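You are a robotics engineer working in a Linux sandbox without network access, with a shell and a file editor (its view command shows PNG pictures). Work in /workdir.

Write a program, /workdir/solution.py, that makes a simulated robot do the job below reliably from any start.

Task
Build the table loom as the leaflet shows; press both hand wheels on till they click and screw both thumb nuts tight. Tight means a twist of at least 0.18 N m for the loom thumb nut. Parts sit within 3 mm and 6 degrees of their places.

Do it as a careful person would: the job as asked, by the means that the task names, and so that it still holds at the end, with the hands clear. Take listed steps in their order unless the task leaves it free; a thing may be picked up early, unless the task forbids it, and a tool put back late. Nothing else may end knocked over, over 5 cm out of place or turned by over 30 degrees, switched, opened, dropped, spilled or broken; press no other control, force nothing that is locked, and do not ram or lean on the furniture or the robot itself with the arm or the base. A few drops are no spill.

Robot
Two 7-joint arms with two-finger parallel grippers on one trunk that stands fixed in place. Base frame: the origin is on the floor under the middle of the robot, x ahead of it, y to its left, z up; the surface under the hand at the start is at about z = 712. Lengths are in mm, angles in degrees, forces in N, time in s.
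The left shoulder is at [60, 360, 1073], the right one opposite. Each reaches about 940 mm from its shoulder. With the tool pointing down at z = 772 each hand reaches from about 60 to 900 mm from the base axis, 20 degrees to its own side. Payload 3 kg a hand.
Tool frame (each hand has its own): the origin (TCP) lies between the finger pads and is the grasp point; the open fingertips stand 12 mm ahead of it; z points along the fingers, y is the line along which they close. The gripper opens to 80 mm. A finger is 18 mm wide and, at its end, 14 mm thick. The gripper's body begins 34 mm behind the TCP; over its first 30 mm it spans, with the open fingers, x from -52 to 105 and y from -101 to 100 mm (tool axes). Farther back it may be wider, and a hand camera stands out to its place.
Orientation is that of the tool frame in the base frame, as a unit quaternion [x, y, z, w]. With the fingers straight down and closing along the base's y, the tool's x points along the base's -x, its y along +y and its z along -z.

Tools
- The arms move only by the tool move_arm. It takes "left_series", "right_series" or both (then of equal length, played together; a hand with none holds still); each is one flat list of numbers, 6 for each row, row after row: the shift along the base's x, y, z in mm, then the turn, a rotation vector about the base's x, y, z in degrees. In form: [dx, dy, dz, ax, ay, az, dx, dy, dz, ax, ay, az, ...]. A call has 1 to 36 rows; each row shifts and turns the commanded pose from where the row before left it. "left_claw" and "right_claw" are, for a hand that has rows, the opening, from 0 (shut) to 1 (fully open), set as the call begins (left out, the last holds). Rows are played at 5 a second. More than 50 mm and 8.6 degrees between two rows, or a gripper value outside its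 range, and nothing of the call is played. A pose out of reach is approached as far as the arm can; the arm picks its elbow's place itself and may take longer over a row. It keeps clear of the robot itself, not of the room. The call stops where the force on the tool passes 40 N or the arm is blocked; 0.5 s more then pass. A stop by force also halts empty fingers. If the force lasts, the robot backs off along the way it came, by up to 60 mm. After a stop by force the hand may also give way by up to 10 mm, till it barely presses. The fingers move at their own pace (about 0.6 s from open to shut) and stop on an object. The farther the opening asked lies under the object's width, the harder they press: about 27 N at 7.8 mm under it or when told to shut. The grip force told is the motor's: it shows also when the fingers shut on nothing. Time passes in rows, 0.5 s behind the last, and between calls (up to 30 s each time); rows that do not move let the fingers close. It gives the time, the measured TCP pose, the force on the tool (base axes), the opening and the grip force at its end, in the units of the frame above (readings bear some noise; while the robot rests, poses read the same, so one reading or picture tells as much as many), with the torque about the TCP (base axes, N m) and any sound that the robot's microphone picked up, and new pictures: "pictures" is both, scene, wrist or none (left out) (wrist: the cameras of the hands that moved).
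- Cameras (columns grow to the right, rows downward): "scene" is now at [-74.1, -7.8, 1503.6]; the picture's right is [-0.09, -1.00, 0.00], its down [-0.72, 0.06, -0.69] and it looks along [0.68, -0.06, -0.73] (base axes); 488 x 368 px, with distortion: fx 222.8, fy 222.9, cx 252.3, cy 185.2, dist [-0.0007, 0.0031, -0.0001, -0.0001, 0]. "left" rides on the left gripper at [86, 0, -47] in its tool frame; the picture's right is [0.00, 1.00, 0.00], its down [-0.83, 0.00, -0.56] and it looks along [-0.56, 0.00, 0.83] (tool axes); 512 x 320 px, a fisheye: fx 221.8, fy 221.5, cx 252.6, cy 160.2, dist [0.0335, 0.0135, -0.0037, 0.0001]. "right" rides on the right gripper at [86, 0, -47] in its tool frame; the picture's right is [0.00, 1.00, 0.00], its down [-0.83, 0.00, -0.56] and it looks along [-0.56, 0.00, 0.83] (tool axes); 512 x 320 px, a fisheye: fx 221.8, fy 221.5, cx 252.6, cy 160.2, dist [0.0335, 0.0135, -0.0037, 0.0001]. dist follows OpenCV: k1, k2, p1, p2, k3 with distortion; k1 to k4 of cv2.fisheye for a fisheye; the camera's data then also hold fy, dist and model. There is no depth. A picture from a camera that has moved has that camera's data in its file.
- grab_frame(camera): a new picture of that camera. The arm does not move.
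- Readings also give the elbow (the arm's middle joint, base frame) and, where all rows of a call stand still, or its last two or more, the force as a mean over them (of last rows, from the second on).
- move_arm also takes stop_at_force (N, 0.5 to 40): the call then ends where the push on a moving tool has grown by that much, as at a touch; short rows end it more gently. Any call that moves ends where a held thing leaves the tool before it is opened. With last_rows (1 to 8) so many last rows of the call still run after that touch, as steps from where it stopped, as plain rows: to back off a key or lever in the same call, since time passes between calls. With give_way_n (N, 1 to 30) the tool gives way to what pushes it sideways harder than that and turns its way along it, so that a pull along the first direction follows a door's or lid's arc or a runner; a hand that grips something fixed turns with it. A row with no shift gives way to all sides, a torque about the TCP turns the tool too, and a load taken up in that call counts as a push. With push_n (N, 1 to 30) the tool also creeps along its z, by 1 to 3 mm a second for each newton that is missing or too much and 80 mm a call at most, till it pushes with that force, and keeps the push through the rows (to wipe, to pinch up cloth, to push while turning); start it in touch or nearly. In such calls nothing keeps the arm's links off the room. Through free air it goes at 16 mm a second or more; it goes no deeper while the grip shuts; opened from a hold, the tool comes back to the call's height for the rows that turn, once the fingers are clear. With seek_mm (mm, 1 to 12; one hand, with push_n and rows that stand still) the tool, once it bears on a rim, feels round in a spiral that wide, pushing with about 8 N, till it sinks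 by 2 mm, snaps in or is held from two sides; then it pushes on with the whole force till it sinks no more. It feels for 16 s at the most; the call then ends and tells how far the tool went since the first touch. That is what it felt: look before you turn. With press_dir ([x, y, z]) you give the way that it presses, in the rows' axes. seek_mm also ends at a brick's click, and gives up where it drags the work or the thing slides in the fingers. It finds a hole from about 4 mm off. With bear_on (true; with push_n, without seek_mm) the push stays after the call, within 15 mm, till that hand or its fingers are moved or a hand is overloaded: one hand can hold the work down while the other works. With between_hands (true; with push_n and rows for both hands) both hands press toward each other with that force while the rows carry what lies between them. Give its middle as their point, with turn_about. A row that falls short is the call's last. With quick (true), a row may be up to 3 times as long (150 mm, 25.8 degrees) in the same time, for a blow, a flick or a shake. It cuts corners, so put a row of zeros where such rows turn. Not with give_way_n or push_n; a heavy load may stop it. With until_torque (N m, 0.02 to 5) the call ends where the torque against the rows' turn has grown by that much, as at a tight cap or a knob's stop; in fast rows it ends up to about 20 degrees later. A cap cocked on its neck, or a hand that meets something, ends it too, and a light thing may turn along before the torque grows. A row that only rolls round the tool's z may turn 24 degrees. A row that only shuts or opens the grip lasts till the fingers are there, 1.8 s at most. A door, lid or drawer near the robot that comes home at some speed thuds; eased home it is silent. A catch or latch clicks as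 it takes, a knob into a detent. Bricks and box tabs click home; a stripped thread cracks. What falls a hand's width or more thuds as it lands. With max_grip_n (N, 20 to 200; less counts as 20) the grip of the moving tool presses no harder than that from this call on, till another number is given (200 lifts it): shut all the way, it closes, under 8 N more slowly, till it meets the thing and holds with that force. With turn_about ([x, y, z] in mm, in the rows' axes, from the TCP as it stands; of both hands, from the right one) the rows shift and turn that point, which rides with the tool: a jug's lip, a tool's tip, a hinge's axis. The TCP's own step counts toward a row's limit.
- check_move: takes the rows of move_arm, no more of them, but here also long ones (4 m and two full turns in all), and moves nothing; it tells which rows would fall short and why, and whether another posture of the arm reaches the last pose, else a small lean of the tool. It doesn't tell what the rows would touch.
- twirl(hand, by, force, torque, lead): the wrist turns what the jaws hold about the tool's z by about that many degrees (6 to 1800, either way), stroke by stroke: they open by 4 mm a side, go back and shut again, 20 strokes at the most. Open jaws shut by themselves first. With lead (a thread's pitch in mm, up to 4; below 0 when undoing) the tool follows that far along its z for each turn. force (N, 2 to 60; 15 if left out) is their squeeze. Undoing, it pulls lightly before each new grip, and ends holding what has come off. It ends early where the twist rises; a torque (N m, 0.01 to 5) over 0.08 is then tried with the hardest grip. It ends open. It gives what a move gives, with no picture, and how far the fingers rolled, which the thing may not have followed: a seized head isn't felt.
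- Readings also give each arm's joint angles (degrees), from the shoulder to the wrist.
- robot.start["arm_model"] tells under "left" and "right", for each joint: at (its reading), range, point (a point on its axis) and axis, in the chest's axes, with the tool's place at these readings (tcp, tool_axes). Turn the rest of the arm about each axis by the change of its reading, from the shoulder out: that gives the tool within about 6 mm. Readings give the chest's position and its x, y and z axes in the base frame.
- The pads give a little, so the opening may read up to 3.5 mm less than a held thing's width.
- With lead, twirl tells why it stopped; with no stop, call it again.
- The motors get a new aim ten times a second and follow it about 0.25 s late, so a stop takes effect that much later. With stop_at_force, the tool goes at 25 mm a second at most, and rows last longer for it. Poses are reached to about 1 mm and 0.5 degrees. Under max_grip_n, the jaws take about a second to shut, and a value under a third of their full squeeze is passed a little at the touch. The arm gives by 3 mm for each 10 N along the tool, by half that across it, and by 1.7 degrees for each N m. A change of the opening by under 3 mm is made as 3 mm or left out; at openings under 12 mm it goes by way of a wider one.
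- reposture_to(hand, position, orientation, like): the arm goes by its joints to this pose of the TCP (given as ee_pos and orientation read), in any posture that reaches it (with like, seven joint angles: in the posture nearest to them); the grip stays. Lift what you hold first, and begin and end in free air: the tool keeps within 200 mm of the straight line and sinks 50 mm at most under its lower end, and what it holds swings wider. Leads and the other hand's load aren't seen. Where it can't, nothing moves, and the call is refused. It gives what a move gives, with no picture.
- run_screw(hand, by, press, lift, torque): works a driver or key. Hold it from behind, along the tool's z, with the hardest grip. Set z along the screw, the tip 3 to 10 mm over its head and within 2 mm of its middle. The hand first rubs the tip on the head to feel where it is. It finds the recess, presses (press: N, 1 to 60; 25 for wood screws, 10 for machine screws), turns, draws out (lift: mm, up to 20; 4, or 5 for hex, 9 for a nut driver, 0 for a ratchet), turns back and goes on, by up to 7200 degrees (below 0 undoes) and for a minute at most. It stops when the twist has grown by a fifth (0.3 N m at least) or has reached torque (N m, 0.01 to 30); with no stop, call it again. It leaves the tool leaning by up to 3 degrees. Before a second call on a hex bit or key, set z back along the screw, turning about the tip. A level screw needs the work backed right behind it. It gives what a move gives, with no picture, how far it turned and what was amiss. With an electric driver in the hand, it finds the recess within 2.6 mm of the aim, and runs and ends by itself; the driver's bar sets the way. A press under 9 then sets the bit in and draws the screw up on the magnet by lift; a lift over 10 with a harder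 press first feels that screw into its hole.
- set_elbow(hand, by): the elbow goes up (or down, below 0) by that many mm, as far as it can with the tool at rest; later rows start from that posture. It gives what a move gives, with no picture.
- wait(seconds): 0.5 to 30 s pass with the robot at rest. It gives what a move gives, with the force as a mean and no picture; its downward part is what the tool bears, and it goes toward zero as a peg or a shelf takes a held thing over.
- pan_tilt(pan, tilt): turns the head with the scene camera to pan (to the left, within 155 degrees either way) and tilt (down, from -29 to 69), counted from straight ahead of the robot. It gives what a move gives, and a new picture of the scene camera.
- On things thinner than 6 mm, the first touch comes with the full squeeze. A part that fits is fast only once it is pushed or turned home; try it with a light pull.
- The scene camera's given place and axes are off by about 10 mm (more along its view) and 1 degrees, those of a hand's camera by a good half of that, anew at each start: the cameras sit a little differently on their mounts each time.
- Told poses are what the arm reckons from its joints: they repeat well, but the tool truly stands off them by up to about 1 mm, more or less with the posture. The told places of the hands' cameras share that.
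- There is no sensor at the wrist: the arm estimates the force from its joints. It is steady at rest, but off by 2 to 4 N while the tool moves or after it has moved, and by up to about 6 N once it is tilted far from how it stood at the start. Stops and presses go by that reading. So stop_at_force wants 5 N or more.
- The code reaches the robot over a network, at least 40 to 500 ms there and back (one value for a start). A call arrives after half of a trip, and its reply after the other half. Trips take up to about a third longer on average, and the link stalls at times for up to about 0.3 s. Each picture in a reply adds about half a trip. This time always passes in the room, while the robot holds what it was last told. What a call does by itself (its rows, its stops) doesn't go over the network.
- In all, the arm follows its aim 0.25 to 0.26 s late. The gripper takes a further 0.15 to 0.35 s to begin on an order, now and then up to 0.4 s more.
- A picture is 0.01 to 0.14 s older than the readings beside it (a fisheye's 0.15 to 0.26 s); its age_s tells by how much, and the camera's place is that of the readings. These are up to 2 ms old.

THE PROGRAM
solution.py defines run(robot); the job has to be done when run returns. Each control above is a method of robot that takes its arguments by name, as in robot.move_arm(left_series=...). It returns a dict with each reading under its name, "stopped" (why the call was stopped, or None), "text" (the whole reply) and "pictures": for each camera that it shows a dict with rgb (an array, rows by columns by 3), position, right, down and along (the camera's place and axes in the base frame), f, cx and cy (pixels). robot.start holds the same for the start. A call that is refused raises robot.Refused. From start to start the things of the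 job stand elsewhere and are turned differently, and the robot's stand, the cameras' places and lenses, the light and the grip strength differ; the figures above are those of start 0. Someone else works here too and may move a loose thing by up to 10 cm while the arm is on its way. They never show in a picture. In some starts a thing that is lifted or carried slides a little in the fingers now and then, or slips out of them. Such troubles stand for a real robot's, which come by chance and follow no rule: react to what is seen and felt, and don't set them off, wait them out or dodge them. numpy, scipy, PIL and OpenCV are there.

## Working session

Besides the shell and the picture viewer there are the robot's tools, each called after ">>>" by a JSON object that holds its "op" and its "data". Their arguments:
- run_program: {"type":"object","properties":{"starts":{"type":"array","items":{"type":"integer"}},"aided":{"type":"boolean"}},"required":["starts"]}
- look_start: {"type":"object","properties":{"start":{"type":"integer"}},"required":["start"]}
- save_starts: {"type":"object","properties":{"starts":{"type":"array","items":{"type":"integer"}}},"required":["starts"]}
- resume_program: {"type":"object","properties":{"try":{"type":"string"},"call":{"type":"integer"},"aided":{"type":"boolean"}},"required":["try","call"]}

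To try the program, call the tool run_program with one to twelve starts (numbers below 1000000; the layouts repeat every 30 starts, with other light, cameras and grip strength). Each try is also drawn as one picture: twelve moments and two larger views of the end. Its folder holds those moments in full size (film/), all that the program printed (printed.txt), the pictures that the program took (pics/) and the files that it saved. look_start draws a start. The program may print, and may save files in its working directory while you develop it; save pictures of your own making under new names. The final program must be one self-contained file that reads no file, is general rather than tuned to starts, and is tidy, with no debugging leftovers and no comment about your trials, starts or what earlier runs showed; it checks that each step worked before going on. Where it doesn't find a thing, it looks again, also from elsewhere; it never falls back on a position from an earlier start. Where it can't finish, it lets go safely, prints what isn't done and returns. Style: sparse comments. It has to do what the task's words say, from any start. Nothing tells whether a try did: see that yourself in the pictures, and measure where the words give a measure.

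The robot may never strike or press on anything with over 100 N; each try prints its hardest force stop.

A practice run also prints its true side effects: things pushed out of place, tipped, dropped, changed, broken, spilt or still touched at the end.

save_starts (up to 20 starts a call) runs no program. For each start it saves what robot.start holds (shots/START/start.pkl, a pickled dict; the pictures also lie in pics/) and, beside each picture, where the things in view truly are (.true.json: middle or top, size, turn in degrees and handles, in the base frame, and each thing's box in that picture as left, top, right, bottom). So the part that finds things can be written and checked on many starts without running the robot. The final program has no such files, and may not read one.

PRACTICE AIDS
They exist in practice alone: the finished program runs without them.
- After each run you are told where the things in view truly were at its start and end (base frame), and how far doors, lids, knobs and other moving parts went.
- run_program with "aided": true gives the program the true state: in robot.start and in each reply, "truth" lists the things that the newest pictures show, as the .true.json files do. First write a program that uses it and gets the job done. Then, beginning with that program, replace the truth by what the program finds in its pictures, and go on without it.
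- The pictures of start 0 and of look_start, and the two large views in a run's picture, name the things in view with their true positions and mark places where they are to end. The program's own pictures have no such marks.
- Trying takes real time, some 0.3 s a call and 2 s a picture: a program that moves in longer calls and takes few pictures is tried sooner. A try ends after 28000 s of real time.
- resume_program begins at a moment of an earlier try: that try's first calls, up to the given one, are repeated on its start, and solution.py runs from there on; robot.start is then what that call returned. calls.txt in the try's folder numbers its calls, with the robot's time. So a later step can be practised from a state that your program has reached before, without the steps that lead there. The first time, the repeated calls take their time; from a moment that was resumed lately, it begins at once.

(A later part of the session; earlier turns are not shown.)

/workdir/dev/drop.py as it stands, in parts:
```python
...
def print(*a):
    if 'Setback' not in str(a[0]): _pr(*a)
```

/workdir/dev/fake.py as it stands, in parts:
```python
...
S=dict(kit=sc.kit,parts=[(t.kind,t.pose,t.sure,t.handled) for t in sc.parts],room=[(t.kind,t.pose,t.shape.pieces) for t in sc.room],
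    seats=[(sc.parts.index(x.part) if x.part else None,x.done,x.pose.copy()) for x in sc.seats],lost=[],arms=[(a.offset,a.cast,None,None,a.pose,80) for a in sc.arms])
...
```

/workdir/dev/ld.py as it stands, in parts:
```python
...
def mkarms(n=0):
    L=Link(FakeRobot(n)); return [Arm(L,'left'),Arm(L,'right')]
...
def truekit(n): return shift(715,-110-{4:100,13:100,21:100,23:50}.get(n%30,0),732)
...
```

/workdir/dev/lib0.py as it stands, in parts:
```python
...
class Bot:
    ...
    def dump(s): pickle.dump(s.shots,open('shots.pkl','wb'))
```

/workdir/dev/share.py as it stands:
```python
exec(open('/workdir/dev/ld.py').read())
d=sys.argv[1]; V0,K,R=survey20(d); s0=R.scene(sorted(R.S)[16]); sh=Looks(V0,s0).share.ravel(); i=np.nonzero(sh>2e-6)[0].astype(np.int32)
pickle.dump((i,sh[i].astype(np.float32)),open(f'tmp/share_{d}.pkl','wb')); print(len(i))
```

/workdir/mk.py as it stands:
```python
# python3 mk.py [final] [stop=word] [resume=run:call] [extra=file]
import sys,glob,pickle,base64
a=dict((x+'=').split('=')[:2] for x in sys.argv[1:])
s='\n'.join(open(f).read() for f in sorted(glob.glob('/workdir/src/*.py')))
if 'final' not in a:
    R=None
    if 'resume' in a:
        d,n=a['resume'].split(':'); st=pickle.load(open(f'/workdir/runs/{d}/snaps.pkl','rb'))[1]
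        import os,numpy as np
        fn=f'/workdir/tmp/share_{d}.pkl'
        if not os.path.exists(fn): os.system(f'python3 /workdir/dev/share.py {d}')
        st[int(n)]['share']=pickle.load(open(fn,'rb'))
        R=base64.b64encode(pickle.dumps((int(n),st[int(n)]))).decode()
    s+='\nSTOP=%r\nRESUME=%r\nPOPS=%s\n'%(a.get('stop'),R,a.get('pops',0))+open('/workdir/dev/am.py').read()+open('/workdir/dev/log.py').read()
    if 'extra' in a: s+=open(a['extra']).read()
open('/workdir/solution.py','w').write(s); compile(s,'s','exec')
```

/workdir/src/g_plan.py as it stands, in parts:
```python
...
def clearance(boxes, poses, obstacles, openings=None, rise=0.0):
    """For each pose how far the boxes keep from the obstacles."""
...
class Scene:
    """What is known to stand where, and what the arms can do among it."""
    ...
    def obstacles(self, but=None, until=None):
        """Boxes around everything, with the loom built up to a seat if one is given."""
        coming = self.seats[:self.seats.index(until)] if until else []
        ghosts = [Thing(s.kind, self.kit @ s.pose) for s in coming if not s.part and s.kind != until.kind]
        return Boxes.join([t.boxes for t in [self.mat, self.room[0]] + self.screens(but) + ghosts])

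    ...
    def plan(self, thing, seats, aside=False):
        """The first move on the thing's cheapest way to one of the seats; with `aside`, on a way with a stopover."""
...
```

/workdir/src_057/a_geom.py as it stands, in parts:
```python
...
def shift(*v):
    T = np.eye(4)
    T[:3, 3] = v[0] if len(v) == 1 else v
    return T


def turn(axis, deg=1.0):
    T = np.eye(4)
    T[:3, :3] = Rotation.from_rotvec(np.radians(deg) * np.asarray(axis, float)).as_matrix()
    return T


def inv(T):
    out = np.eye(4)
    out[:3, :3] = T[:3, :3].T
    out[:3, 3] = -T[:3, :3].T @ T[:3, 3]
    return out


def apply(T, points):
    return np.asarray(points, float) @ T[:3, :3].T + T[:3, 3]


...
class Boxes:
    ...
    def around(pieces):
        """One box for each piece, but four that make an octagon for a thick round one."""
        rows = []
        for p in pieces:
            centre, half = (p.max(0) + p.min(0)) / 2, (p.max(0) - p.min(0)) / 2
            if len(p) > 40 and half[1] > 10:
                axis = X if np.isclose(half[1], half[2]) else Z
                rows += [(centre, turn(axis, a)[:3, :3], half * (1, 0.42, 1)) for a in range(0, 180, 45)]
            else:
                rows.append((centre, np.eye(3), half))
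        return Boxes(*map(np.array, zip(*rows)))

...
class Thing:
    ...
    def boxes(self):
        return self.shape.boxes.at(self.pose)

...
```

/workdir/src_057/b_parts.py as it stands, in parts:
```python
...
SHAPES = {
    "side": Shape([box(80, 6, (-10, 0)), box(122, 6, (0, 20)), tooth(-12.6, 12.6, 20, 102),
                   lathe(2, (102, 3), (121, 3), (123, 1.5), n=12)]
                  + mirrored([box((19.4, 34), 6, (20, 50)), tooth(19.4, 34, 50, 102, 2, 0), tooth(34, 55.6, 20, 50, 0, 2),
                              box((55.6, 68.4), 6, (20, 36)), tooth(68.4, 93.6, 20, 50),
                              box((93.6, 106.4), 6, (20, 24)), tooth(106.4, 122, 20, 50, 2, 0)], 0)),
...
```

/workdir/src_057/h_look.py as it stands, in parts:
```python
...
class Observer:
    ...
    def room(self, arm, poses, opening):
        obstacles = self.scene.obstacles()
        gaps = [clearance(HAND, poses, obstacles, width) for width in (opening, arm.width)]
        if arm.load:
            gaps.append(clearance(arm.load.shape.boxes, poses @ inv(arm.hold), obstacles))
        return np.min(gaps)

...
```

View /workdir/tmp/v.png

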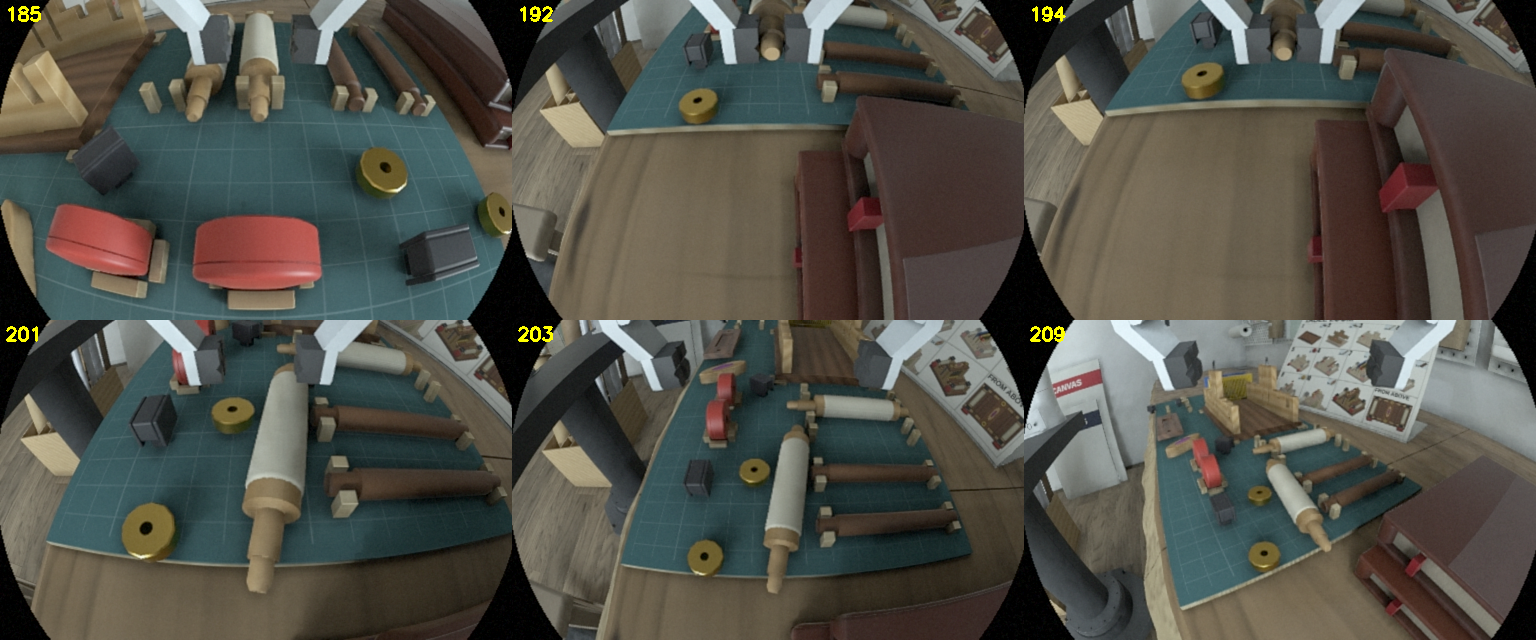

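```bash
cd /workdir && export OMP_NUM_THREADS=1 OPENBLAS_NUM_THREADS=1 && cat > dev/t78.py <<'EOF'
exec(open('/workdir/dev/ld.py').read())
# can a long part be taken again wherever it falls on its way
kind=sys.argv[1]; rng=np.random.default_rng(1)
def scene(nd):
    sc=Scene(truekit(0),mkarms(0)); sc.room[0].pose=sc.kit
    for k,p in [('key',shift(-120,130+45*i,-1)) for i in range(4)]+[('nut',shift(-190,-200,-7.5)),('nut',shift(-185,-345,-7.5)),('shuttle',shift(-140,-100,-6)@turn(Z,90))]: sc.parts.append(Thing(k,sc.kit@p))
    used=[]
    for s in sc.seats[:nd]:
        s.part=next(t for t in sc.parts if t.kind==s.kind and t not in used); used.append(s.part); s.part.pose=sc.kit@s.pose; s.done=True
    return sc,[t for t in sc.parts if t.kind==kind and t not in used]
def drop(sc,th,R,x,y,obst):
    zs=np.arange(125,-22,-1.)
    c=clearance(th.shape.boxes,[sc.kit@shift(x,y,z)@R for z in zs],obst)
    return zs[np.argmax(c<0)]+1
for nd,y0,y1 in {'beam':((2,-215,90),(3,-275,-105)),'rod':((10,-365,50),(11,-365,-70))}[kind]:
    sc,T=scene(nd); th=T[0]; obst=sc.obstacles(th); seen=set()
    for y in np.arange(y0,y1,6.):
        R=turn(Z,rng.normal(0,2.5)); x=np.interp(y,(-175,60),(20,0))+rng.normal(0,4)
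        z=drop(sc,th,R,x,y,obst)
        for _ in range(15):
            z2,y2=min((drop(sc,th,R,x,y+d,obst),y+d) for d in (-2,2))
            if z2>=z: break
            z,y=z2,y2
        th.pose=sc.kit@shift(x,y,z)@R; res=[]
        for t in T:
            t.setbacks=3; m=sc.plan(t,[sc.seats[nd]]); res.append(m and round(float(m.cost),1))
            if m: break
        print(kind,nd,np.round([x,y,z]).tolist(),res,flush=True)
EOF
(timeout 500 python3 dev/t78.py beam > tmp/b.txt &  timeout 500 python3 dev/t78.py rod > tmp/r.txt; wait); wc -l tmp/b.txt tmp/r.txt; grep None tmp/b.txt tmp/r.txt
```

```text
  80 tmp/b.txt
 120 tmp/r.txt
 200 total
tmp/b.txt:beam 2 [23.0, -207.0, -1.0] [None, None]
tmp/b.txt:beam 2 [15.0, -207.0, -1.0] [None, None]
tmp/b.txt:beam 2 [22.0, -203.0, -1.0] [None, 22.8]
tmp/r.txt:rod 10 [23.0, -367.0, -6.0] [None, None]
tmp/r.txt:rod 10 [22.0, -323.0, -6.0] [None, None]
tmp/r.txt:rod 10 [19.0, -317.0, -6.0] [None, None]
tmp/r.txt:rod 10 [14.0, -131.0, 8.0] [None, 1.9]
tmp/r.txt:rod 11 [16.0, -131.0, 8.0] [None]
```

```bash
cd /workdir && export OMP_NUM_THREADS=1 OPENBLAS_NUM_THREADS=1 && grep -n "def lathe" -A8 src/a_geom.py | head -12; sed -i 's/if len(p) > 40 and half\[1\] > 10:/if len(p) > 40 and half[1] > 7:/' src/a_geom.py && (timeout 500 python3 dev/t78.py rod > tmp/r2.txt & python3 dev/fake.py 056_start258 366 11; wait); grep None tmp/r2.txt; python3 - <<'EOF'
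exec(open('/workdir/dev/ld.py').read())
print({k:len(s.boxes.centre) for k,s in SHAPES.items()})
f='runs/056_start258/snaps.pkl'; L,S=pickle.load(open(f,'rb')); s=S[366]; K=s['kit']
for i,(kind,pose,sure,h) in enumerate(s['parts']): print(i,kind,apply(inv(K),pose[:3,3]).round())
EOF
sed -n 364,368p runs/056_start258/calls.txt
```

```text
97:def lathe(axis, *rings, at=(0, 0, 0), n=24):
98-    """A convex body of revolution from (height, radius) pairs."""
99-    a = (np.arange(n) + 0.5) * 2 * np.pi / n
100-    points = np.vstack([np.c_[np.full(n, h), r * np.cos(a), r * np.sin(a)] for h, r in rings])
101-    return np.roll(points, axis, 1) + at
102-
103-
104-def mirrored(pieces, axis):
105-    return pieces + [p * np.where(np.arange(3) == axis, -1, 1) for p in pieces]
8 0.5727264470737405 [ 715.54 -110.08  733.24]
8 0.6485443379164995 [ 715.35 -110.28  733.4 ]
rod 10 [23.0, -367.0, -6.0] [None, None]
rod 10 [22.0, -323.0, -6.0] [None, None]
rod 10 [14.0, -135.0, -1.0] [None, 1.9]
rod 11 [16.0, -141.0, -6.0] [None]
rod 11 [16.0, -135.0, -1.0] [None]
rod 11 [19.0, -135.0, -1.0] [None]
{'side': 18, 'beam': 10, 'rod': 5, 'blue heddle': 3, 'yellow heddle': 3, 'key': 4, 'wheel': 4, 'bar': 1, 'nut': 5, 'shuttle': 3}
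0 side [-60.   0.   0.]
1 side [60.  0. -0.]
2 beam [  0. 100.  30.]
3 beam [   0. -100.   30.]
4 wheel [-83. 100.  30.]
5 wheel [ -83. -100.   30.]
6 rod [ 0. 62. 42.]
7 rod [  20. -345.   -6.]
8 yellow heddle [ 25. 170. -14.]
9 blue heddle [ 25. 225. -14.]
10 bar [-172.   30.   -1.]
11 key [ 60. 100.  51.]
12 key [-60. 100.  51.]
13 key [  60. -100.   51.]
14 key [ -60. -100.   51.]
15 nut [-212. -355.  -11.]
16 nut [-104. -387.  -12.]
17 shuttle [-176. -100.   -6.]
364 611.5 s move_arm
365 612.8 s move_arm
366 613.0 s grab_frame
367 617.9 s move_arm
368 617.9 s grab_frame
```

```bash
cd /workdir && export OMP_NUM_THREADS=1 OPENBLAS_NUM_THREADS=1 && python3 - <<'EOF'
exec(open('/workdir/dev/ld.py').read())
f='runs/056_start258/snaps.pkl'; L,S=pickle.load(open(f,'rb')); s=S[366]; K=s['kit']
s['parts'][7]=('rod',K@shift(4,-147,-6)@turn(Z,-8),False,0)
pickle.dump((L,S),open(f,'wb'))
EOF
python3 mk.py stop=heddle resume=056_start258:366
```

```text
(no output)
```

>>> {"op": "resume_program", "data": {"try": "056_start258", "call": 366}}

```text
start 258: the program ran to its end; ended at 675 s after 31 calls; force stops 0; side effects: none; picture: runs/060_start258/film.png
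truly, at the start (base frame, mm): loom side middle [665.0, 235.0, 784.0], turned 0.0 degrees; loom side middle [665.0, 175.0, 784.0], turned 0.0 degrees; loom beam middle [727.0, -285.0, 731.0], turned -90.0 degrees; loom rod middle [735.0, -405.0, 726.0], turned -90.0 degrees; blue heddle middle [740.0, 115.0, 757.0], turned -90.0 degrees; loom beam middle [727.0, -345.0, 731.0], turned -90.0 degrees; loom rod middle [735.0, -455.0, 726.0], turned -90.0 degrees; yellow heddle middle [740.0, 60.0, 757.0], turned -90.0 degrees; bearing key middle [578.0, 120.0, 731.0], turned -90.0 degrees; bearing key middle [635.0, 51.0, 731.0], turned 149.0 degrees; bearing key middle [512.0, 56.0, 731.0], turned 127.0 degrees; bearing key middle [550.0, 55.0, 732.0], turned -90.0 degrees; loom top bar middle [543.0, -80.0, 731.0], turned 0.0 degrees; loom shuttle middle [539.0, -210.0, 726.0], turned 130.0 degrees; loom hand wheel middle [580.0, -284.0, 738.0], turned -90.0 degrees; loom thumb nut middle [612.0, -495.0, 722.0], turned -75.0 degrees
truly, at the end (base frame, mm): loom side middle [777.0, -110.0, 788.0], turned 90.0 degrees; loom side middle [657.0, -110.0, 788.0], turned -90.0 degrees; loom beam middle [710.0, -10.0, 762.0], turned -90.0 degrees; loom rod middle [717.0, -48.0, 774.0], turned 90.0 degrees; blue heddle middle [741.0, 115.0, 757.0], turned -90.0 degrees; loom beam middle [710.0, -210.0, 762.0], turned -90.0 degrees; loom rod middle [717.0, -172.0, 774.0], turned -90.0 degrees; yellow heddle middle [741.0, 60.0, 757.0], turned -90.0 degrees; bearing key middle [657.0, -11.0, 783.0], turned -90.0 degrees; bearing key middle [777.0, -10.0, 783.0], turned 90.0 degrees; bearing key middle [657.0, -210.0, 783.0], turned 90.0 degrees; bearing key middle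 [776.0, -209.0, 783.0], turned -90.0 degrees; loom top bar middle [543.0, -80.0, 731.0], turned 0.0 degrees; loom shuttle middle [601.0, -195.0, 726.0], turned 128.0 degrees; loom hand wheel middle [637.0, -10.0, 762.0], turned -90.0 degrees; loom thumb nut middle [612.0, -496.0, 722.0], turned -75.0 degrees
Setback: no way to take the rod.
Setback: no way to take the rod.
```

```bash
cd /workdir && python3 mk.py final && cp solution.py solution_061.py && cp -r src src_061 && diff solution.py solution_057.py; awk 'length>130' solution.py | wc -l
```

```text
120c120
<             if len(p) > 40 and half[1] > 7:
---
>             if len(p) > 40 and half[1] > 10:
1129,1130c1129
<                      for roll in range(-20, 21, 5) for x in (0, -25, 25)],
<                    *[(shift(x, 0, 0), 12, SLIGHT, [1, 4], [0], 3 * SELDOM + abs(x) / 10) for x in (-66, -70, -74.5, 63)]),
---
>                      for roll in range(-20, 21, 5) for x in (0, -25, 25)]),
1134,1135c1133
<                     for roll in (-13, 13, -15, 15, -17, 17) for x in (0, -12, 12, -25, 25)],
<                   *[(shift(x, 0, 0), 12, SLIGHT, [6, 8], [0], 3 * SELDOM) for x in (-63, 63)]),
---
>                     for roll in (-13, 13, -15, 15, -17, 17) for x in (0, -12, 12, -25, 25)]),
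1295,1296d1292
<             if skew:
<                 extra[np.abs(holds[:, 0, 3]) > 50] = np.inf
1310,1313c1306,1307
<         length = thing.shape.radius - 5 if thing.shape.radius > 50 else 1
<         screens = Boxes.join([t.boxes for t in self.screens(thing)])
<         room = np.max([Boxes.around([box(x, y, (0, 40)) + p for p in places]).at(self.kit).gaps(screens, 42.0)
<                        for x, y in {(length, 1), (1, length)}], 0)
---
>         posts = Boxes.around([box(1, 1, (0, 40)) + p for p in places]).at(self.kit)
>         room = posts.gaps(Boxes.join([t.boxes for t in self.screens(thing)]), 42.0)
0
```

>>> {"op": "run_program", "data": {"starts": [272,273,274,275,276,277,278,279,280,281,282,283]}}

```text
start 272: the program ran to its end; ended at 973 s after 557 calls; force stops 0; side effects: none; picture: runs/061_start272/film.png
truly, at the start (base frame, mm): loom side middle [665.0, 235.0, 784.0], turned 0.0 degrees; loom side middle [665.0, 175.0, 784.0], turned 0.0 degrees; loom beam middle [727.0, -284.0, 731.0], turned -90.0 degrees; loom rod middle [735.0, -404.0, 726.0], turned -90.0 degrees; blue heddle middle [740.0, 115.0, 757.0], turned -90.0 degrees; loom beam middle [727.0, -344.0, 731.0], turned -90.0 degrees; loom rod middle [735.0, -454.0, 726.0], turned -90.0 degrees; yellow heddle middle [740.0, 60.0, 757.0], turned -90.0 degrees; bearing key middle [645.0, 108.0, 731.0], turned -70.0 degrees; bearing key middle [833.0, 42.0, 725.0], turned 0.0 degrees; bearing key middle [516.0, 120.0, 731.0], turned -105.0 degrees; bearing key middle [652.0, 300.0, 725.0], turned 153.0 degrees; loom top bar middle [543.0, -80.0, 731.0], turned 0.0 degrees; loom shuttle middle [513.0, -243.0, 726.0], turned -13.0 degrees; loom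 hand wheel middle [580.0, -284.0, 738.0], turned -90.0 degrees; loom thumb nut middle [512.0, -343.0, 724.0], turned 123.0 degrees
truly, at the end (base frame, mm): loom side middle [777.0, -110.0, 788.0], turned 90.0 degrees; loom side middle [657.0, -110.0, 788.0], turned 90.0 degrees; loom beam middle [710.0, -10.0, 762.0], turned -90.0 degrees; loom rod middle [718.0, -49.0, 774.0], turned -90.0 degrees; blue heddle middle [659.0, 115.0, 757.0], turned -90.0 degrees; loom beam middle [710.0, -210.0, 762.0], turned -90.0 degrees; loom rod middle [724.0, -286.0, 735.0], turned -82.0 degrees; yellow heddle middle [659.0, 58.0, 757.0], turned -87.0 degrees; bearing key middle [777.0, -211.0, 783.0], turned -90.0 degrees; bearing key middle [657.0, -11.0, 783.0], turned -90.0 degrees; bearing key middle [657.0, -210.0, 783.0], turned -90.0 degrees; bearing key middle [777.0, -11.0, 783.0], turned -90.0 degrees; loom top bar middle [544.0, -80.0, 731.0], turned 0.0 degrees; loom shuttle middle [514.0, -243.0, 726.0], turned -13.0 degrees; loom hand wheel middle [636.0, -10.0, 762.0], turned -90.0 degrees; loom thumb nut middle [513.0, -343.0, 724.0], turned 123.0 degrees
Setback: lost the key.
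Setback: lost the rod.
Setback: no way to take the rod.
Setback: no way to take the rod.
Setback: no way to take the rod.
Setback: no way to take the rod.
Setback: no way to take the rod.
Setback: no way to take the rod.
Setback: lost the rod.
Setback: lost the rod.
Setback: no way to take the rod.
Setback: no way to take the rod.
Setback: no way to take the rod.
Setback: no way to take the rod.
Setback: no way to take the rod.
Setback: no way to take the rod.
Setback: lost the rod.
Setback: no way to take the rod.
Setback: no way to take the rod.
Setback: no way to take the rod.
Setback: no way to take the rod.
Not done: right rod, blue heddle, yellow heddle, bar, far nut, near nut, shuttle.

start 273: the program ran to its end; ended at 1682 s after 891 calls; force stops 0; side effects: none; picture: runs/061_start273/film.png
truly, at the start (base frame, mm): loom side middle [665.0, 235.0, 784.0], turned 0.0 degrees; loom side middle [665.0, 175.0, 784.0], turned 0.0 degrees; loom beam middle [727.0, -285.0, 731.0], turned -90.0 degrees; loom rod middle [735.0, -405.0, 726.0], turned -90.0 degrees; blue heddle middle [740.0, 115.0, 757.0], turned -90.0 degrees; loom beam middle [727.0, -345.0, 731.0], turned -90.0 degrees; loom rod middle [735.0, -455.0, 726.0], turned -90.0 degrees; yellow heddle middle [740.0, 60.0, 757.0], turned -90.0 degrees; bearing key middle [615.0, 80.0, 731.0], turned 178.0 degrees; bearing key middle [611.0, -155.0, 731.0], turned -127.0 degrees; bearing key middle [511.0, 208.0, 731.0], turned -76.0 degrees; bearing key middle [589.0, 40.0, 731.0], turned 167.0 degrees; loom top bar middle [543.0, -80.0, 731.0], turned 0.0 degrees; loom shuttle middle [827.0, -182.0, 724.0], turned 178.0 degrees; loom hand wheel middle [580.0, -284.0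, 738.0], turned -90.0 degrees; loom thumb nut middle [621.0, -477.0, 724.0], turned 38.0 degrees
truly, at the end (base frame, mm): loom side middle [777.0, -109.0, 788.0], turned 90.0 degrees; loom side middle [657.0, -109.0, 788.0], turned 90.0 degrees; loom beam middle [710.0, -9.0, 762.0], turned -90.0 degrees; loom rod middle [717.0, -47.0, 774.0], turned -90.0 degrees; blue heddle middle [718.0, -93.0, 791.0], turned -90.0 degrees; loom beam middle [708.0, -209.0, 762.0], turned -90.0 degrees; loom rod middle [717.0, -171.0, 774.0], turned -90.0 degrees; yellow heddle middle [718.0, -125.0, 791.0], turned -90.0 degrees; bearing key middle [776.0, -209.0, 783.0], turned 90.0 degrees; bearing key middle [776.0, -9.0, 783.0], turned 90.0 degrees; bearing key middle [657.0, -9.0, 783.0], turned -90.0 degrees; bearing key middle [656.0, -208.0, 783.0], turned -90.0 degrees; loom top bar middle [716.0, -109.0, 839.0], turned -90.0 degrees; loom shuttle middle [717.0, -110.0, 847.0], turned 90.0 degrees; loom hand wheel middle [636.0, -9.0, 762.0], turned -90.0 degrees; loom thumb nut middle [657.0, -109.0, 850.0], turned 65.0 degrees
Setback: lost the side.
Setback: lost the nut.
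Setback: the other hand missed the nut.
The far nut bore 0.41 N m after 5.97 turns.
The near nut bore 0.42 N m after 6.01 turns.
The loom is built.

start 274: the program ran to its end; ended at 1020 s after 612 calls; force stops 0; side effects: none; picture: runs/061_start274/film.png
truly, at the start (base frame, mm): loom side middle [665.0, 135.0, 784.0], turned 0.0 degrees; loom side middle [665.0, 75.0, 784.0], turned 0.0 degrees; loom beam middle [727.0, -385.0, 731.0], turned -90.0 degrees; loom rod middle [735.0, -505.0, 726.0], turned -90.0 degrees; blue heddle middle [740.0, 15.0, 757.0], turned -90.0 degrees; loom beam middle [727.0, -445.0, 731.0], turned -90.0 degrees; loom rod middle [735.0, -555.0, 726.0], turned -90.0 degrees; yellow heddle middle [740.0, -40.0, 757.0], turned -90.0 degrees; bearing key middle [585.0, -76.0, 731.0], turned 11.0 degrees; bearing key middle [496.0, 48.0, 725.0], turned 82.0 degrees; bearing key middle [513.0, -62.0, 731.0], turned -116.0 degrees; bearing key middle [828.0, -134.0, 725.0], turned -92.0 degrees; loom top bar middle [543.0, -180.0, 731.0], turned 0.0 degrees; loom shuttle middle [546.0, -548.0, 726.0], turned 56.0 degrees; loom hand wheel middle [580.0, -384.0, 738.0], turned -90.0 degrees; loom thumb nut middle [834.0, -571.0, 718.0], turned 144.0 degrees
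truly, at the end (base frame, mm): loom side middle [777.0, -210.0, 788.0], turned 90.0 degrees; loom side middle [657.0, -210.0, 788.0], turned -90.0 degrees; loom beam middle [710.0, -110.0, 762.0], turned -90.0 degrees; loom rod middle [718.0, -148.0, 774.0], turned 90.0 degrees; blue heddle middle [717.0, -194.0, 791.0], turned -90.0 degrees; loom beam middle [710.0, -310.0, 762.0], turned -90.0 degrees; loom rod middle [718.0, -272.0, 774.0], turned -90.0 degrees; yellow heddle middle [717.0, -226.0, 791.0], turned -90.0 degrees; bearing key middle [657.0, -110.0, 783.0], turned -90.0 degrees; bearing key middle [657.0, -310.0, 783.0], turned 90.0 degrees; bearing key middle [777.0, -310.0, 783.0], turned -90.0 degrees; bearing key middle [777.0, -110.0, 783.0], turned -90.0 degrees; loom top bar middle [579.0, -182.0, 729.0], turned 13.0 degrees; loom shuttle middle [547.0, -548.0, 726.0], turned 56.0 degrees; loom hand wheel middle [636.0, -110.0, 762.0], turned -90.0 degrees; loom thumb nut middle [834.0, -571.0, 718.0], turned 144.0 degrees
Setback: the side has nearly slipped out.
Setback: lost the yellow heddle.
Setback: lost the bar.
Setback: no way to take the bar.
Setback: no way to take the bar.
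Setback: no way to take the bar.
Setback: no way to take the bar.
Setback: no way to take the bar.
Setback: no way to take the bar.
Setback: no way to take the bar.
Setback: no way to take the bar.
Setback: no way to take the bar.
Setback: no way to take the bar.
Setback: no way to take the bar.
Setback: no way to take the bar.
Setback: no way to take the bar.
Setback: no way to take the bar.
Setback: no way to take the bar.
Setback: no way to take the bar.
Setback: no way to take the bar.
Setback: no way to take the bar.
Setback: no way to take the bar.
Not done: bar, far nut, near nut, shuttle.

start 275: the program ran to its end; ended at 1525 s after 721 calls; force stops 0; side effects: none; picture: runs/061_start275/film.png
truly, at the start (base frame, mm): loom side middle [665.0, 235.0, 784.0], turned 0.0 degrees; loom side middle [665.0, 175.0, 784.0], turned 0.0 degrees; loom beam middle [727.0, -285.0, 731.0], turned -90.0 degrees; loom rod middle [735.0, -405.0, 726.0], turned -90.0 degrees; blue heddle middle [740.0, 115.0, 757.0], turned -90.0 degrees; loom beam middle [727.0, -345.0, 731.0], turned -90.0 degrees; loom rod middle [735.0, -455.0, 726.0], turned -90.0 degrees; yellow heddle middle [740.0, 60.0, 757.0], turned -90.0 degrees; bearing key middle [596.0, 284.0, 725.0], turned 0.0 degrees; bearing key middle [501.0, 41.0, 725.0], turned -78.0 degrees; bearing key middle [689.0, 146.0, 731.0], turned -178.0 degrees; bearing key middle [835.0, 35.0, 725.0], turned 106.0 degrees; loom top bar middle [543.0, -80.0, 731.0], turned 0.0 degrees; loom shuttle middle [508.0, -210.0, 726.0], turned 40.0 degrees; loom hand wheel middle [580.0, -284.0, 738.0], turned -90.0 degrees; loom thumb nut middle [605.0, -430.0, 724.0], turned -90.0 degrees
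truly, at the end (base frame, mm): loom side middle [776.0, -109.0, 788.0], turned 90.0 degrees; loom side middle [656.0, -111.0, 788.0], turned 90.0 degrees; loom beam middle [709.0, -10.0, 762.0], turned -90.0 degrees; loom rod middle [716.0, -48.0, 774.0], turned 91.0 degrees; blue heddle middle [716.0, -95.0, 791.0], turned -89.0 degrees; loom beam middle [709.0, -210.0, 762.0], turned -90.0 degrees; loom rod middle [717.0, -172.0, 774.0], turned -90.0 degrees; yellow heddle middle [716.0, -126.0, 791.0], turned -89.0 degrees; bearing key middle [655.0, -11.0, 783.0], turned -90.0 degrees; bearing key middle [657.0, -211.0, 783.0], turned -90.0 degrees; bearing key middle [775.0, -10.0, 783.0], turned -90.0 degrees; bearing key middle [776.0, -210.0, 783.0], turned -90.0 degrees; loom top bar middle [716.0, -110.0, 839.0], turned 91.0 degrees; loom shuttle middle [715.0, -110.0, 847.0], turned -90.0 degrees; loom hand wheel middle [635.0, -11.0, 762.0], turned -90.0 degrees; loom thumb nut middle [656.0, -111.0, 850.0], turned 73.0 degrees
Setback: the key is not as last seen.
Setback: the key is not as last seen.
The far nut bore 0.40 N m after 5.97 turns.
The near nut bore 0.33 N m after 5.97 turns.
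The loom is built.

start 276: the program ran to its end; ended at 1322 s after 694 calls; force stops 0; side effects: none; picture: runs/061_start276/film.png
truly, at the start (base frame, mm): loom side middle [665.0, 235.0, 784.0], turned 0.0 degrees; loom side middle [665.0, 175.0, 784.0], turned 0.0 degrees; loom beam middle [727.0, -285.0, 731.0], turned -90.0 degrees; loom rod middle [735.0, -405.0, 726.0], turned -90.0 degrees; blue heddle middle [740.0, 115.0, 757.0], turned -90.0 degrees; loom beam middle [727.0, -345.0, 731.0], turned -90.0 degrees; loom rod middle [735.0, -455.0, 726.0], turned -90.0 degrees; yellow heddle middle [740.0, 60.0, 757.0], turned -90.0 degrees; bearing key middle [630.0, 73.0, 731.0], turned 119.0 degrees; bearing key middle [514.0, 35.0, 731.0], turned -171.0 degrees; bearing key middle [585.0, 42.0, 731.0], turned -102.0 degrees; bearing key middle [595.0, -207.0, 731.0], turned 51.0 degrees; loom top bar middle [543.0, -80.0, 731.0], turned 0.0 degrees; loom shuttle middle [613.0, -286.0, 726.0], turned 179.0 degrees; loom hand wheel middle [580.0, -284.0, 738.0], turned -90.0 degrees; loom thumb nut middle [699.0, -498.0, 719.0], turned 1.0 degrees
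truly, at the end (base frame, mm): loom side middle [777.0, -109.0, 788.0], turned 90.0 degrees; loom side middle [657.0, -109.0, 788.0], turned 90.0 degrees; loom beam middle [710.0, -9.0, 762.0], turned -90.0 degrees; loom rod middle [718.0, -47.0, 774.0], turned 90.0 degrees; blue heddle middle [718.0, -93.0, 791.0], turned -90.0 degrees; loom beam middle [709.0, -209.0, 762.0], turned -90.0 degrees; loom rod middle [718.0, -171.0, 774.0], turned -90.0 degrees; yellow heddle middle [718.0, -125.0, 791.0], turned -90.0 degrees; bearing key middle [777.0, -9.0, 783.0], turned -90.0 degrees; bearing key middle [657.0, -209.0, 783.0], turned 90.0 degrees; bearing key middle [657.0, -9.0, 783.0], turned -90.0 degrees; bearing key middle [776.0, -209.0, 783.0], turned 90.0 degrees; loom top bar middle [718.0, -109.0, 839.0], turned 90.0 degrees; loom shuttle middle [718.0, -109.0, 847.0], turned -90.0 degrees; loom hand wheel middle [636.0, -9.0, 762.0], turned -90.0 degrees; loom thumb nut middle [657.0, -109.0, 850.0], turned -100.0 degrees
The far nut bore 0.42 N m after 5.97 turns.
The near nut bore 0.38 N m after 5.97 turns.
The loom is built.

start 277: the program ran to its end; ended at 1538 s after 767 calls; force stops 0; side effects: none; picture: runs/061_start277/film.png
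truly, at the start (base frame, mm): loom side middle [665.0, 235.0, 784.0], turned 0.0 degrees; loom side middle [665.0, 175.0, 784.0], turned 0.0 degrees; loom beam middle [727.0, -285.0, 731.0], turned -90.0 degrees; loom rod middle [735.0, -405.0, 726.0], turned -90.0 degrees; blue heddle middle [740.0, 115.0, 757.0], turned -90.0 degrees; loom beam middle [727.0, -345.0, 731.0], turned -90.0 degrees; loom rod middle [735.0, -455.0, 726.0], turned -90.0 degrees; yellow heddle middle [740.0, 60.0, 757.0], turned -90.0 degrees; bearing key middle [539.0, 81.0, 731.0], turned 37.0 degrees; bearing key middle [852.0, -131.0, 721.0], turned -84.0 degrees; bearing key middle [603.0, -41.0, 731.0], turned -47.0 degrees; bearing key middle [605.0, -140.0, 731.0], turned -24.0 degrees; loom top bar middle [543.0, -80.0, 731.0], turned 0.0 degrees; loom shuttle middle [562.0, -404.0, 726.0], turned -89.0 degrees; loom hand wheel middle [580.0, -284.0, 738.0], turned -90.0 degrees; loom thumb nut middle [499.0, -473.0, 719.0], turned -21.0 degrees
truly, at the end (base frame, mm): loom side middle [777.0, -110.0, 788.0], turned 90.0 degrees; loom side middle [657.0, -109.0, 788.0], turned -90.0 degrees; loom beam middle [710.0, -10.0, 762.0], turned -91.0 degrees; loom rod middle [718.0, -48.0, 774.0], turned 90.0 degrees; blue heddle middle [718.0, -94.0, 791.0], turned -90.0 degrees; loom beam middle [708.0, -209.0, 762.0], turned -90.0 degrees; loom rod middle [718.0, -171.0, 774.0], turned -90.0 degrees; yellow heddle middle [718.0, -125.0, 791.0], turned -90.0 degrees; bearing key middle [657.0, -209.0, 783.0], turned -90.0 degrees; bearing key middle [657.0, -10.0, 783.0], turned -90.0 degrees; bearing key middle [777.0, -10.0, 783.0], turned -90.0 degrees; bearing key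 middle [777.0, -210.0, 783.0], turned -90.0 degrees; loom top bar middle [717.0, -110.0, 839.0], turned 90.0 degrees; loom shuttle middle [718.0, -109.0, 847.0], turned 90.0 degrees; loom hand wheel middle [636.0, -9.0, 762.0], turned -91.0 degrees; loom thumb nut middle [657.0, -109.0, 850.0], turned 63.0 degrees
Setback: lost the key.
The far nut bore 0.51 N m after 6.02 turns.
The near nut bore 0.23 N m after 6.00 turns.
The loom is built.

start 278: the program ran to its end; ended at 1336 s after 684 calls; force stops 0; side effects: none; picture: runs/061_start278/film.png
truly, at the start (base frame, mm): loom side middle [665.0, 235.0, 784.0], turned 0.0 degrees; loom side middle [665.0, 175.0, 784.0], turned 0.0 degrees; loom beam middle [727.0, -285.0, 731.0], turned -90.0 degrees; loom rod middle [735.0, -405.0, 726.0], turned -90.0 degrees; blue heddle middle [740.0, 115.0, 757.0], turned -90.0 degrees; loom beam middle [727.0, -345.0, 731.0], turned -90.0 degrees; loom rod middle [735.0, -455.0, 726.0], turned -90.0 degrees; yellow heddle middle [740.0, 60.0, 757.0], turned -90.0 degrees; bearing key middle [587.0, 42.0, 731.0], turned 132.0 degrees; bearing key middle [612.0, -102.0, 731.0], turned 70.0 degrees; bearing key middle [600.0, -51.0, 731.0], turned -144.0 degrees; bearing key middle [611.0, 300.0, 725.0], turned 168.0 degrees; loom top bar middle [543.0, -80.0, 731.0], turned 0.0 degrees; loom shuttle middle [519.0, -234.0, 726.0], turned 142.0 degrees; loom hand wheel middle [580.0, -284.0, 738.0], turned -90.0 degrees; loom thumb nut middle [639.0, -446.0, 724.0], turned 15.0 degrees
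truly, at the end (base frame, mm): loom side middle [776.0, -109.0, 788.0], turned 90.0 degrees; loom side middle [657.0, -109.0, 788.0], turned 90.0 degrees; loom beam middle [711.0, -10.0, 762.0], turned -90.0 degrees; loom rod middle [717.0, -48.0, 774.0], turned 90.0 degrees; blue heddle middle [717.0, -94.0, 791.0], turned -90.0 degrees; loom beam middle [710.0, -209.0, 762.0], turned -90.0 degrees; loom rod middle [717.0, -172.0, 774.0], turned -90.0 degrees; yellow heddle middle [717.0, -125.0, 791.0], turned -90.0 degrees; bearing key middle [657.0, -209.0, 783.0], turned -90.0 degrees; bearing key middle [777.0, -10.0, 783.0], turned -90.0 degrees; bearing key middle [776.0, -209.0, 783.0], turned -90.0 degrees; bearing key middle [658.0, -9.0, 783.0], turned -90.0 degrees; loom top bar middle [717.0, -110.0, 839.0], turned 90.0 degrees; loom shuttle middle [716.0, -109.0, 847.0], turned -90.0 degrees; loom hand wheel middle [637.0, -9.0, 762.0], turned -90.0 degrees; loom thumb nut middle [776.0, -109.0, 850.0], turned -45.0 degrees
The far nut bore 0.35 N m after 5.97 turns.
The near nut bore 0.53 N m after 6.00 turns.
The loom is built.

start 279: the program ran to its end; ended at 1767 s after 799 calls; force stops 0; side effects: none; picture: runs/061_start279/film.png
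truly, at the start (base frame, mm): loom side middle [665.0, 235.0, 784.0], turned 0.0 degrees; loom side middle [665.0, 175.0, 784.0], turned 0.0 degrees; loom beam middle [727.0, -285.0, 731.0], turned -90.0 degrees; loom rod middle [735.0, -405.0, 726.0], turned -90.0 degrees; blue heddle middle [740.0, 115.0, 757.0], turned -90.0 degrees; loom beam middle [727.0, -345.0, 731.0], turned -90.0 degrees; loom rod middle [735.0, -455.0, 726.0], turned -90.0 degrees; yellow heddle middle [740.0, 60.0, 757.0], turned -90.0 degrees; bearing key middle [513.0, 88.0, 731.0], turned 118.0 degrees; bearing key middle [511.0, 20.0, 731.0], turned 162.0 degrees; bearing key middle [851.0, -17.0, 721.0], turned 116.0 degrees; bearing key middle [655.0, 304.0, 721.0], turned -170.0 degrees; loom top bar middle [543.0, -80.0, 731.0], turned 0.0 degrees; loom shuttle middle [548.0, -213.0, 726.0], turned -121.0 degrees; loom hand wheel middle [580.0, -284.0, 738.0], turned -90.0 degrees; loom thumb nut middle [626.0, -448.0, 724.0], turned 89.0 degrees
truly, at the end (base frame, mm): loom side middle [776.0, -109.0, 788.0], turned 89.0 degrees; loom side middle [656.0, -108.0, 788.0], turned 89.0 degrees; loom beam middle [710.0, -8.0, 762.0], turned -91.0 degrees; loom rod middle [716.0, -46.0, 774.0], turned 89.0 degrees; blue heddle middle [716.0, -92.0, 791.0], turned -90.0 degrees; loom beam middle [708.0, -208.0, 762.0], turned -91.0 degrees; loom rod middle [715.0, -169.0, 774.0], turned -90.0 degrees; yellow heddle middle [717.0, -124.0, 791.0], turned -90.0 degrees; bearing key middle [655.0, -207.0, 783.0], turned -91.0 degrees; bearing key middle [774.0, -208.0, 783.0], turned 90.0 degrees; bearing key middle [776.0, -9.0, 783.0], turned 89.0 degrees; bearing key middle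 [658.0, -7.0, 783.0], turned 89.0 degrees; loom top bar middle [715.0, -108.0, 839.0], turned 90.0 degrees; loom shuttle middle [717.0, -107.0, 847.0], turned 90.0 degrees; loom hand wheel middle [636.0, -7.0, 762.0], turned -91.0 degrees; loom thumb nut middle [656.0, -108.0, 850.0], turned 155.0 degrees
Setback: the key is not as last seen.
Setback: lost the key.
The far nut bore 0.40 N m after 6.00 turns.
The near nut bore 0.22 N m after 5.97 turns.
The loom is built.

start 280: the program ran to its end; ended at 1608 s after 719 calls; force stops 0; side effects: none; picture: runs/061_start280/film.png
truly, at the start (base frame, mm): loom side middle [665.0, 235.0, 784.0], turned 0.0 degrees; loom side middle [665.0, 175.0, 784.0], turned 0.0 degrees; loom beam middle [727.0, -285.0, 731.0], turned -90.0 degrees; loom rod middle [735.0, -405.0, 726.0], turned -90.0 degrees; blue heddle middle [740.0, 115.0, 757.0], turned -90.0 degrees; loom beam middle [727.0, -345.0, 731.0], turned -90.0 degrees; loom rod middle [735.0, -455.0, 726.0], turned -90.0 degrees; yellow heddle middle [740.0, 60.0, 757.0], turned -90.0 degrees; bearing key middle [610.0, -33.0, 731.0], turned -52.0 degrees; bearing key middle [566.0, 62.0, 731.0], turned 93.0 degrees; bearing key middle [520.0, 146.0, 731.0], turned 6.0 degrees; bearing key middle [597.0, -151.0, 731.0], turned -71.0 degrees; loom top bar middle [543.0, -80.0, 731.0], turned 0.0 degrees; loom shuttle middle [514.0, -203.0, 726.0], turned 97.0 degrees; loom hand wheel middle [580.0, -284.0, 738.0], turned -90.0 degrees; loom thumb nut middle [614.0, -394.0, 724.0], turned 19.0 degrees
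truly, at the end (base frame, mm): loom side middle [778.0, -109.0, 788.0], turned 90.0 degrees; loom side middle [659.0, -109.0, 788.0], turned 90.0 degrees; loom beam middle [712.0, -9.0, 762.0], turned -90.0 degrees; loom rod middle [718.0, -48.0, 774.0], turned 90.0 degrees; blue heddle middle [720.0, -93.0, 791.0], turned -90.0 degrees; loom beam middle [711.0, -209.0, 762.0], turned -90.0 degrees; loom rod middle [719.0, -171.0, 774.0], turned -90.0 degrees; yellow heddle middle [720.0, -125.0, 791.0], turned -90.0 degrees; bearing key middle [778.0, -9.0, 783.0], turned -90.0 degrees; bearing key middle [658.0, -210.0, 783.0], turned 90.0 degrees; bearing key middle [659.0, -10.0, 783.0], turned 90.0 degrees; bearing key middle [778.0, -209.0, 783.0], turned -90.0 degrees; loom top bar middle [718.0, -109.0, 839.0], turned 91.0 degrees; loom shuttle middle [718.0, -109.0, 847.0], turned -90.0 degrees; loom hand wheel middle [638.0, -9.0, 762.0], turned -90.0 degrees; loom thumb nut middle [778.0, -109.0, 850.0], turned 98.0 degrees
Setback: lost the key.
The far nut bore 0.37 N m after 6.01 turns.
The near nut bore 0.33 N m after 6.04 turns.
The loom is built.

start 281: the program ran to its end; ended at 1706 s after 868 calls; force stops 0; side effects: none; picture: runs/061_start281/film.png
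truly, at the start (base frame, mm): loom side middle [665.0, 235.0, 784.0], turned 0.0 degrees; loom side middle [665.0, 175.0, 784.0], turned 0.0 degrees; loom beam middle [727.0, -285.0, 731.0], turned -90.0 degrees; loom rod middle [735.0, -405.0, 726.0], turned -90.0 degrees; blue heddle middle [740.0, 115.0, 757.0], turned -90.0 degrees; loom beam middle [727.0, -345.0, 731.0], turned -90.0 degrees; loom rod middle [735.0, -455.0, 726.0], turned -90.0 degrees; yellow heddle middle [740.0, 60.0, 757.0], turned -90.0 degrees; bearing key middle [834.0, -22.0, 725.0], turned 1.0 degrees; bearing key middle [576.0, 114.0, 727.0], turned 109.0 degrees; bearing key middle [637.0, 133.0, 731.0], turned -139.0 degrees; bearing key middle [603.0, 20.0, 731.0], turned 105.0 degrees; loom top bar middle [543.0, -80.0, 731.0], turned 0.0 degrees; loom shuttle middle [534.0, -224.0, 726.0], turned -174.0 degrees; loom hand wheel middle [580.0, -284.0, 738.0], turned -90.0 degrees; loom thumb nut middle [515.0, -326.0, 724.0], turned 148.0 degrees
truly, at the end (base frame, mm): loom side middle [776.0, -109.0, 788.0], turned 90.0 degrees; loom side middle [657.0, -110.0, 788.0], turned 90.0 degrees; loom beam middle [709.0, -10.0, 762.0], turned -90.0 degrees; loom rod middle [717.0, -48.0, 774.0], turned 90.0 degrees; blue heddle middle [717.0, -94.0, 791.0], turned -90.0 degrees; loom beam middle [710.0, -209.0, 762.0], turned -90.0 degrees; loom rod middle [717.0, -171.0, 774.0], turned -90.0 degrees; yellow heddle middle [717.0, -126.0, 791.0], turned -90.0 degrees; bearing key middle [657.0, -210.0, 783.0], turned 90.0 degrees; bearing key middle [776.0, -209.0, 783.0], turned 90.0 degrees; bearing key middle [775.0, -10.0, 783.0], turned 90.0 degrees; bearing key middle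 [656.0, -10.0, 783.0], turned 90.0 degrees; loom top bar middle [717.0, -110.0, 839.0], turned 90.0 degrees; loom shuttle middle [718.0, -110.0, 847.0], turned -90.0 degrees; loom hand wheel middle [635.0, -10.0, 762.0], turned -90.0 degrees; loom thumb nut middle [776.0, -109.0, 850.0], turned 3.0 degrees
Setback: lost the key.
Setback: the bar does not go in.
The far nut bore 0.46 N m after 6.04 turns.
The near nut bore 0.49 N m after 5.97 turns.
The loom is built.

start 282: the program ran to its end; ended at 1408 s after 707 calls; force stops 0; side effects: none; picture: runs/061_start282/film.png
truly, at the start (base frame, mm): loom side middle [665.0, 235.0, 784.0], turned 0.0 degrees; loom side middle [665.0, 175.0, 784.0], turned 0.0 degrees; loom beam middle [727.0, -285.0, 731.0], turned -90.0 degrees; loom rod middle [735.0, -405.0, 726.0], turned -90.0 degrees; blue heddle middle [740.0, 115.0, 757.0], turned -90.0 degrees; loom beam middle [727.0, -345.0, 731.0], turned -90.0 degrees; loom rod middle [735.0, -455.0, 726.0], turned -90.0 degrees; yellow heddle middle [740.0, 60.0, 757.0], turned -90.0 degrees; bearing key middle [607.0, 281.0, 725.0], turned 8.0 degrees; bearing key middle [515.0, 141.0, 731.0], turned -144.0 degrees; bearing key middle [604.0, -16.0, 731.0], turned -106.0 degrees; bearing key middle [599.0, 27.0, 731.0], turned 119.0 degrees; loom top bar middle [543.0, -80.0, 731.0], turned 0.0 degrees; loom shuttle middle [519.0, -347.0, 726.0], turned -16.0 degrees; loom hand wheel middle [580.0, -284.0, 738.0], turned -90.0 degrees; loom thumb nut middle [580.0, -228.0, 724.0], turned 131.0 degrees
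truly, at the end (base frame, mm): loom side middle [777.0, -110.0, 788.0], turned 90.0 degrees; loom side middle [657.0, -110.0, 788.0], turned -90.0 degrees; loom beam middle [710.0, -10.0, 762.0], turned -91.0 degrees; loom rod middle [718.0, -48.0, 774.0], turned -90.0 degrees; blue heddle middle [718.0, -94.0, 791.0], turned -90.0 degrees; loom beam middle [710.0, -209.0, 762.0], turned -90.0 degrees; loom rod middle [718.0, -172.0, 774.0], turned -90.0 degrees; yellow heddle middle [718.0, -126.0, 791.0], turned -90.0 degrees; bearing key middle [657.0, -9.0, 783.0], turned -90.0 degrees; bearing key middle [657.0, -209.0, 783.0], turned -90.0 degrees; bearing key middle [777.0, -10.0, 783.0], turned -90.0 degrees; bearing key middle [777.0, -210.0, 783.0], turned -90.0 degrees; loom top bar middle [718.0, -110.0, 839.0], turned -90.0 degrees; loom shuttle middle [718.0, -110.0, 847.0], turned -90.0 degrees; loom hand wheel middle [636.0, -9.0, 762.0], turned -91.0 degrees; loom thumb nut middle [777.0, -110.0, 850.0], turned 30.0 degrees
Setback: lost the key.
Setback: lost the yellow heddle.
The far nut bore 0.40 N m after 5.99 turns.
The near nut bore 0.17 N m after 6.03 turns.
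The loom is built.

start 283: the program ran to its end; ended at 1260 s after 664 calls; force stops 0; side effects: none; picture: runs/061_start283/film.png
truly, at the start (base frame, mm): loom side middle [665.0, 135.0, 784.0], turned 0.0 degrees; loom side middle [665.0, 75.0, 784.0], turned 0.0 degrees; loom beam middle [727.0, -384.0, 731.0], turned -90.0 degrees; loom rod middle [735.0, -504.0, 726.0], turned -90.0 degrees; blue heddle middle [740.0, 15.0, 757.0], turned -90.0 degrees; loom beam middle [727.0, -444.0, 731.0], turned -90.0 degrees; loom rod middle [735.0, -554.0, 726.0], turned -90.0 degrees; yellow heddle middle [740.0, -40.0, 757.0], turned -90.0 degrees; bearing key middle [609.0, -96.0, 731.0], turned 15.0 degrees; bearing key middle [501.0, 28.0, 725.0], turned 38.0 degrees; bearing key middle [568.0, 46.0, 731.0], turned -176.0 degrees; bearing key middle [579.0, -11.0, 731.0], turned 38.0 degrees; loom top bar middle [543.0, -180.0, 731.0], turned 0.0 degrees; loom shuttle middle [527.0, -321.0, 726.0], turned -164.0 degrees; loom hand wheel middle [580.0, -384.0, 738.0], turned -90.0 degrees; loom thumb nut middle [619.0, -493.0, 724.0], turned 88.0 degrees
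truly, at the end (base frame, mm): loom side middle [776.0, -209.0, 788.0], turned 90.0 degrees; loom side middle [656.0, -209.0, 788.0], turned 90.0 degrees; loom beam middle [709.0, -109.0, 762.0], turned -90.0 degrees; loom rod middle [717.0, -147.0, 774.0], turned -90.0 degrees; blue heddle middle [716.0, -192.0, 791.0], turned -90.0 degrees; loom beam middle [708.0, -308.0, 762.0], turned -90.0 degrees; loom rod middle [716.0, -271.0, 774.0], turned -90.0 degrees; yellow heddle middle [716.0, -225.0, 791.0], turned -90.0 degrees; bearing key middle [776.0, -109.0, 783.0], turned 90.0 degrees; bearing key middle [775.0, -309.0, 783.0], turned 90.0 degrees; bearing key middle [655.0, -308.0, 783.0], turned -90.0 degrees; bearing key middle [656.0, -109.0, 783.0], turned -90.0 degrees; loom top bar middle [717.0, -209.0, 839.0], turned -90.0 degrees; loom shuttle middle [716.0, -209.0, 847.0], turned -90.0 degrees; loom hand wheel middle [635.0, -109.0, 762.0], turned -90.0 degrees; loom thumb nut middle [776.0, -209.0, 850.0], turned 63.0 degrees
Setback: lost the key.
The far nut bore 0.47 N m after 5.97 turns.
The near nut bore 0.44 N m after 5.97 turns.
The loom is built.
```

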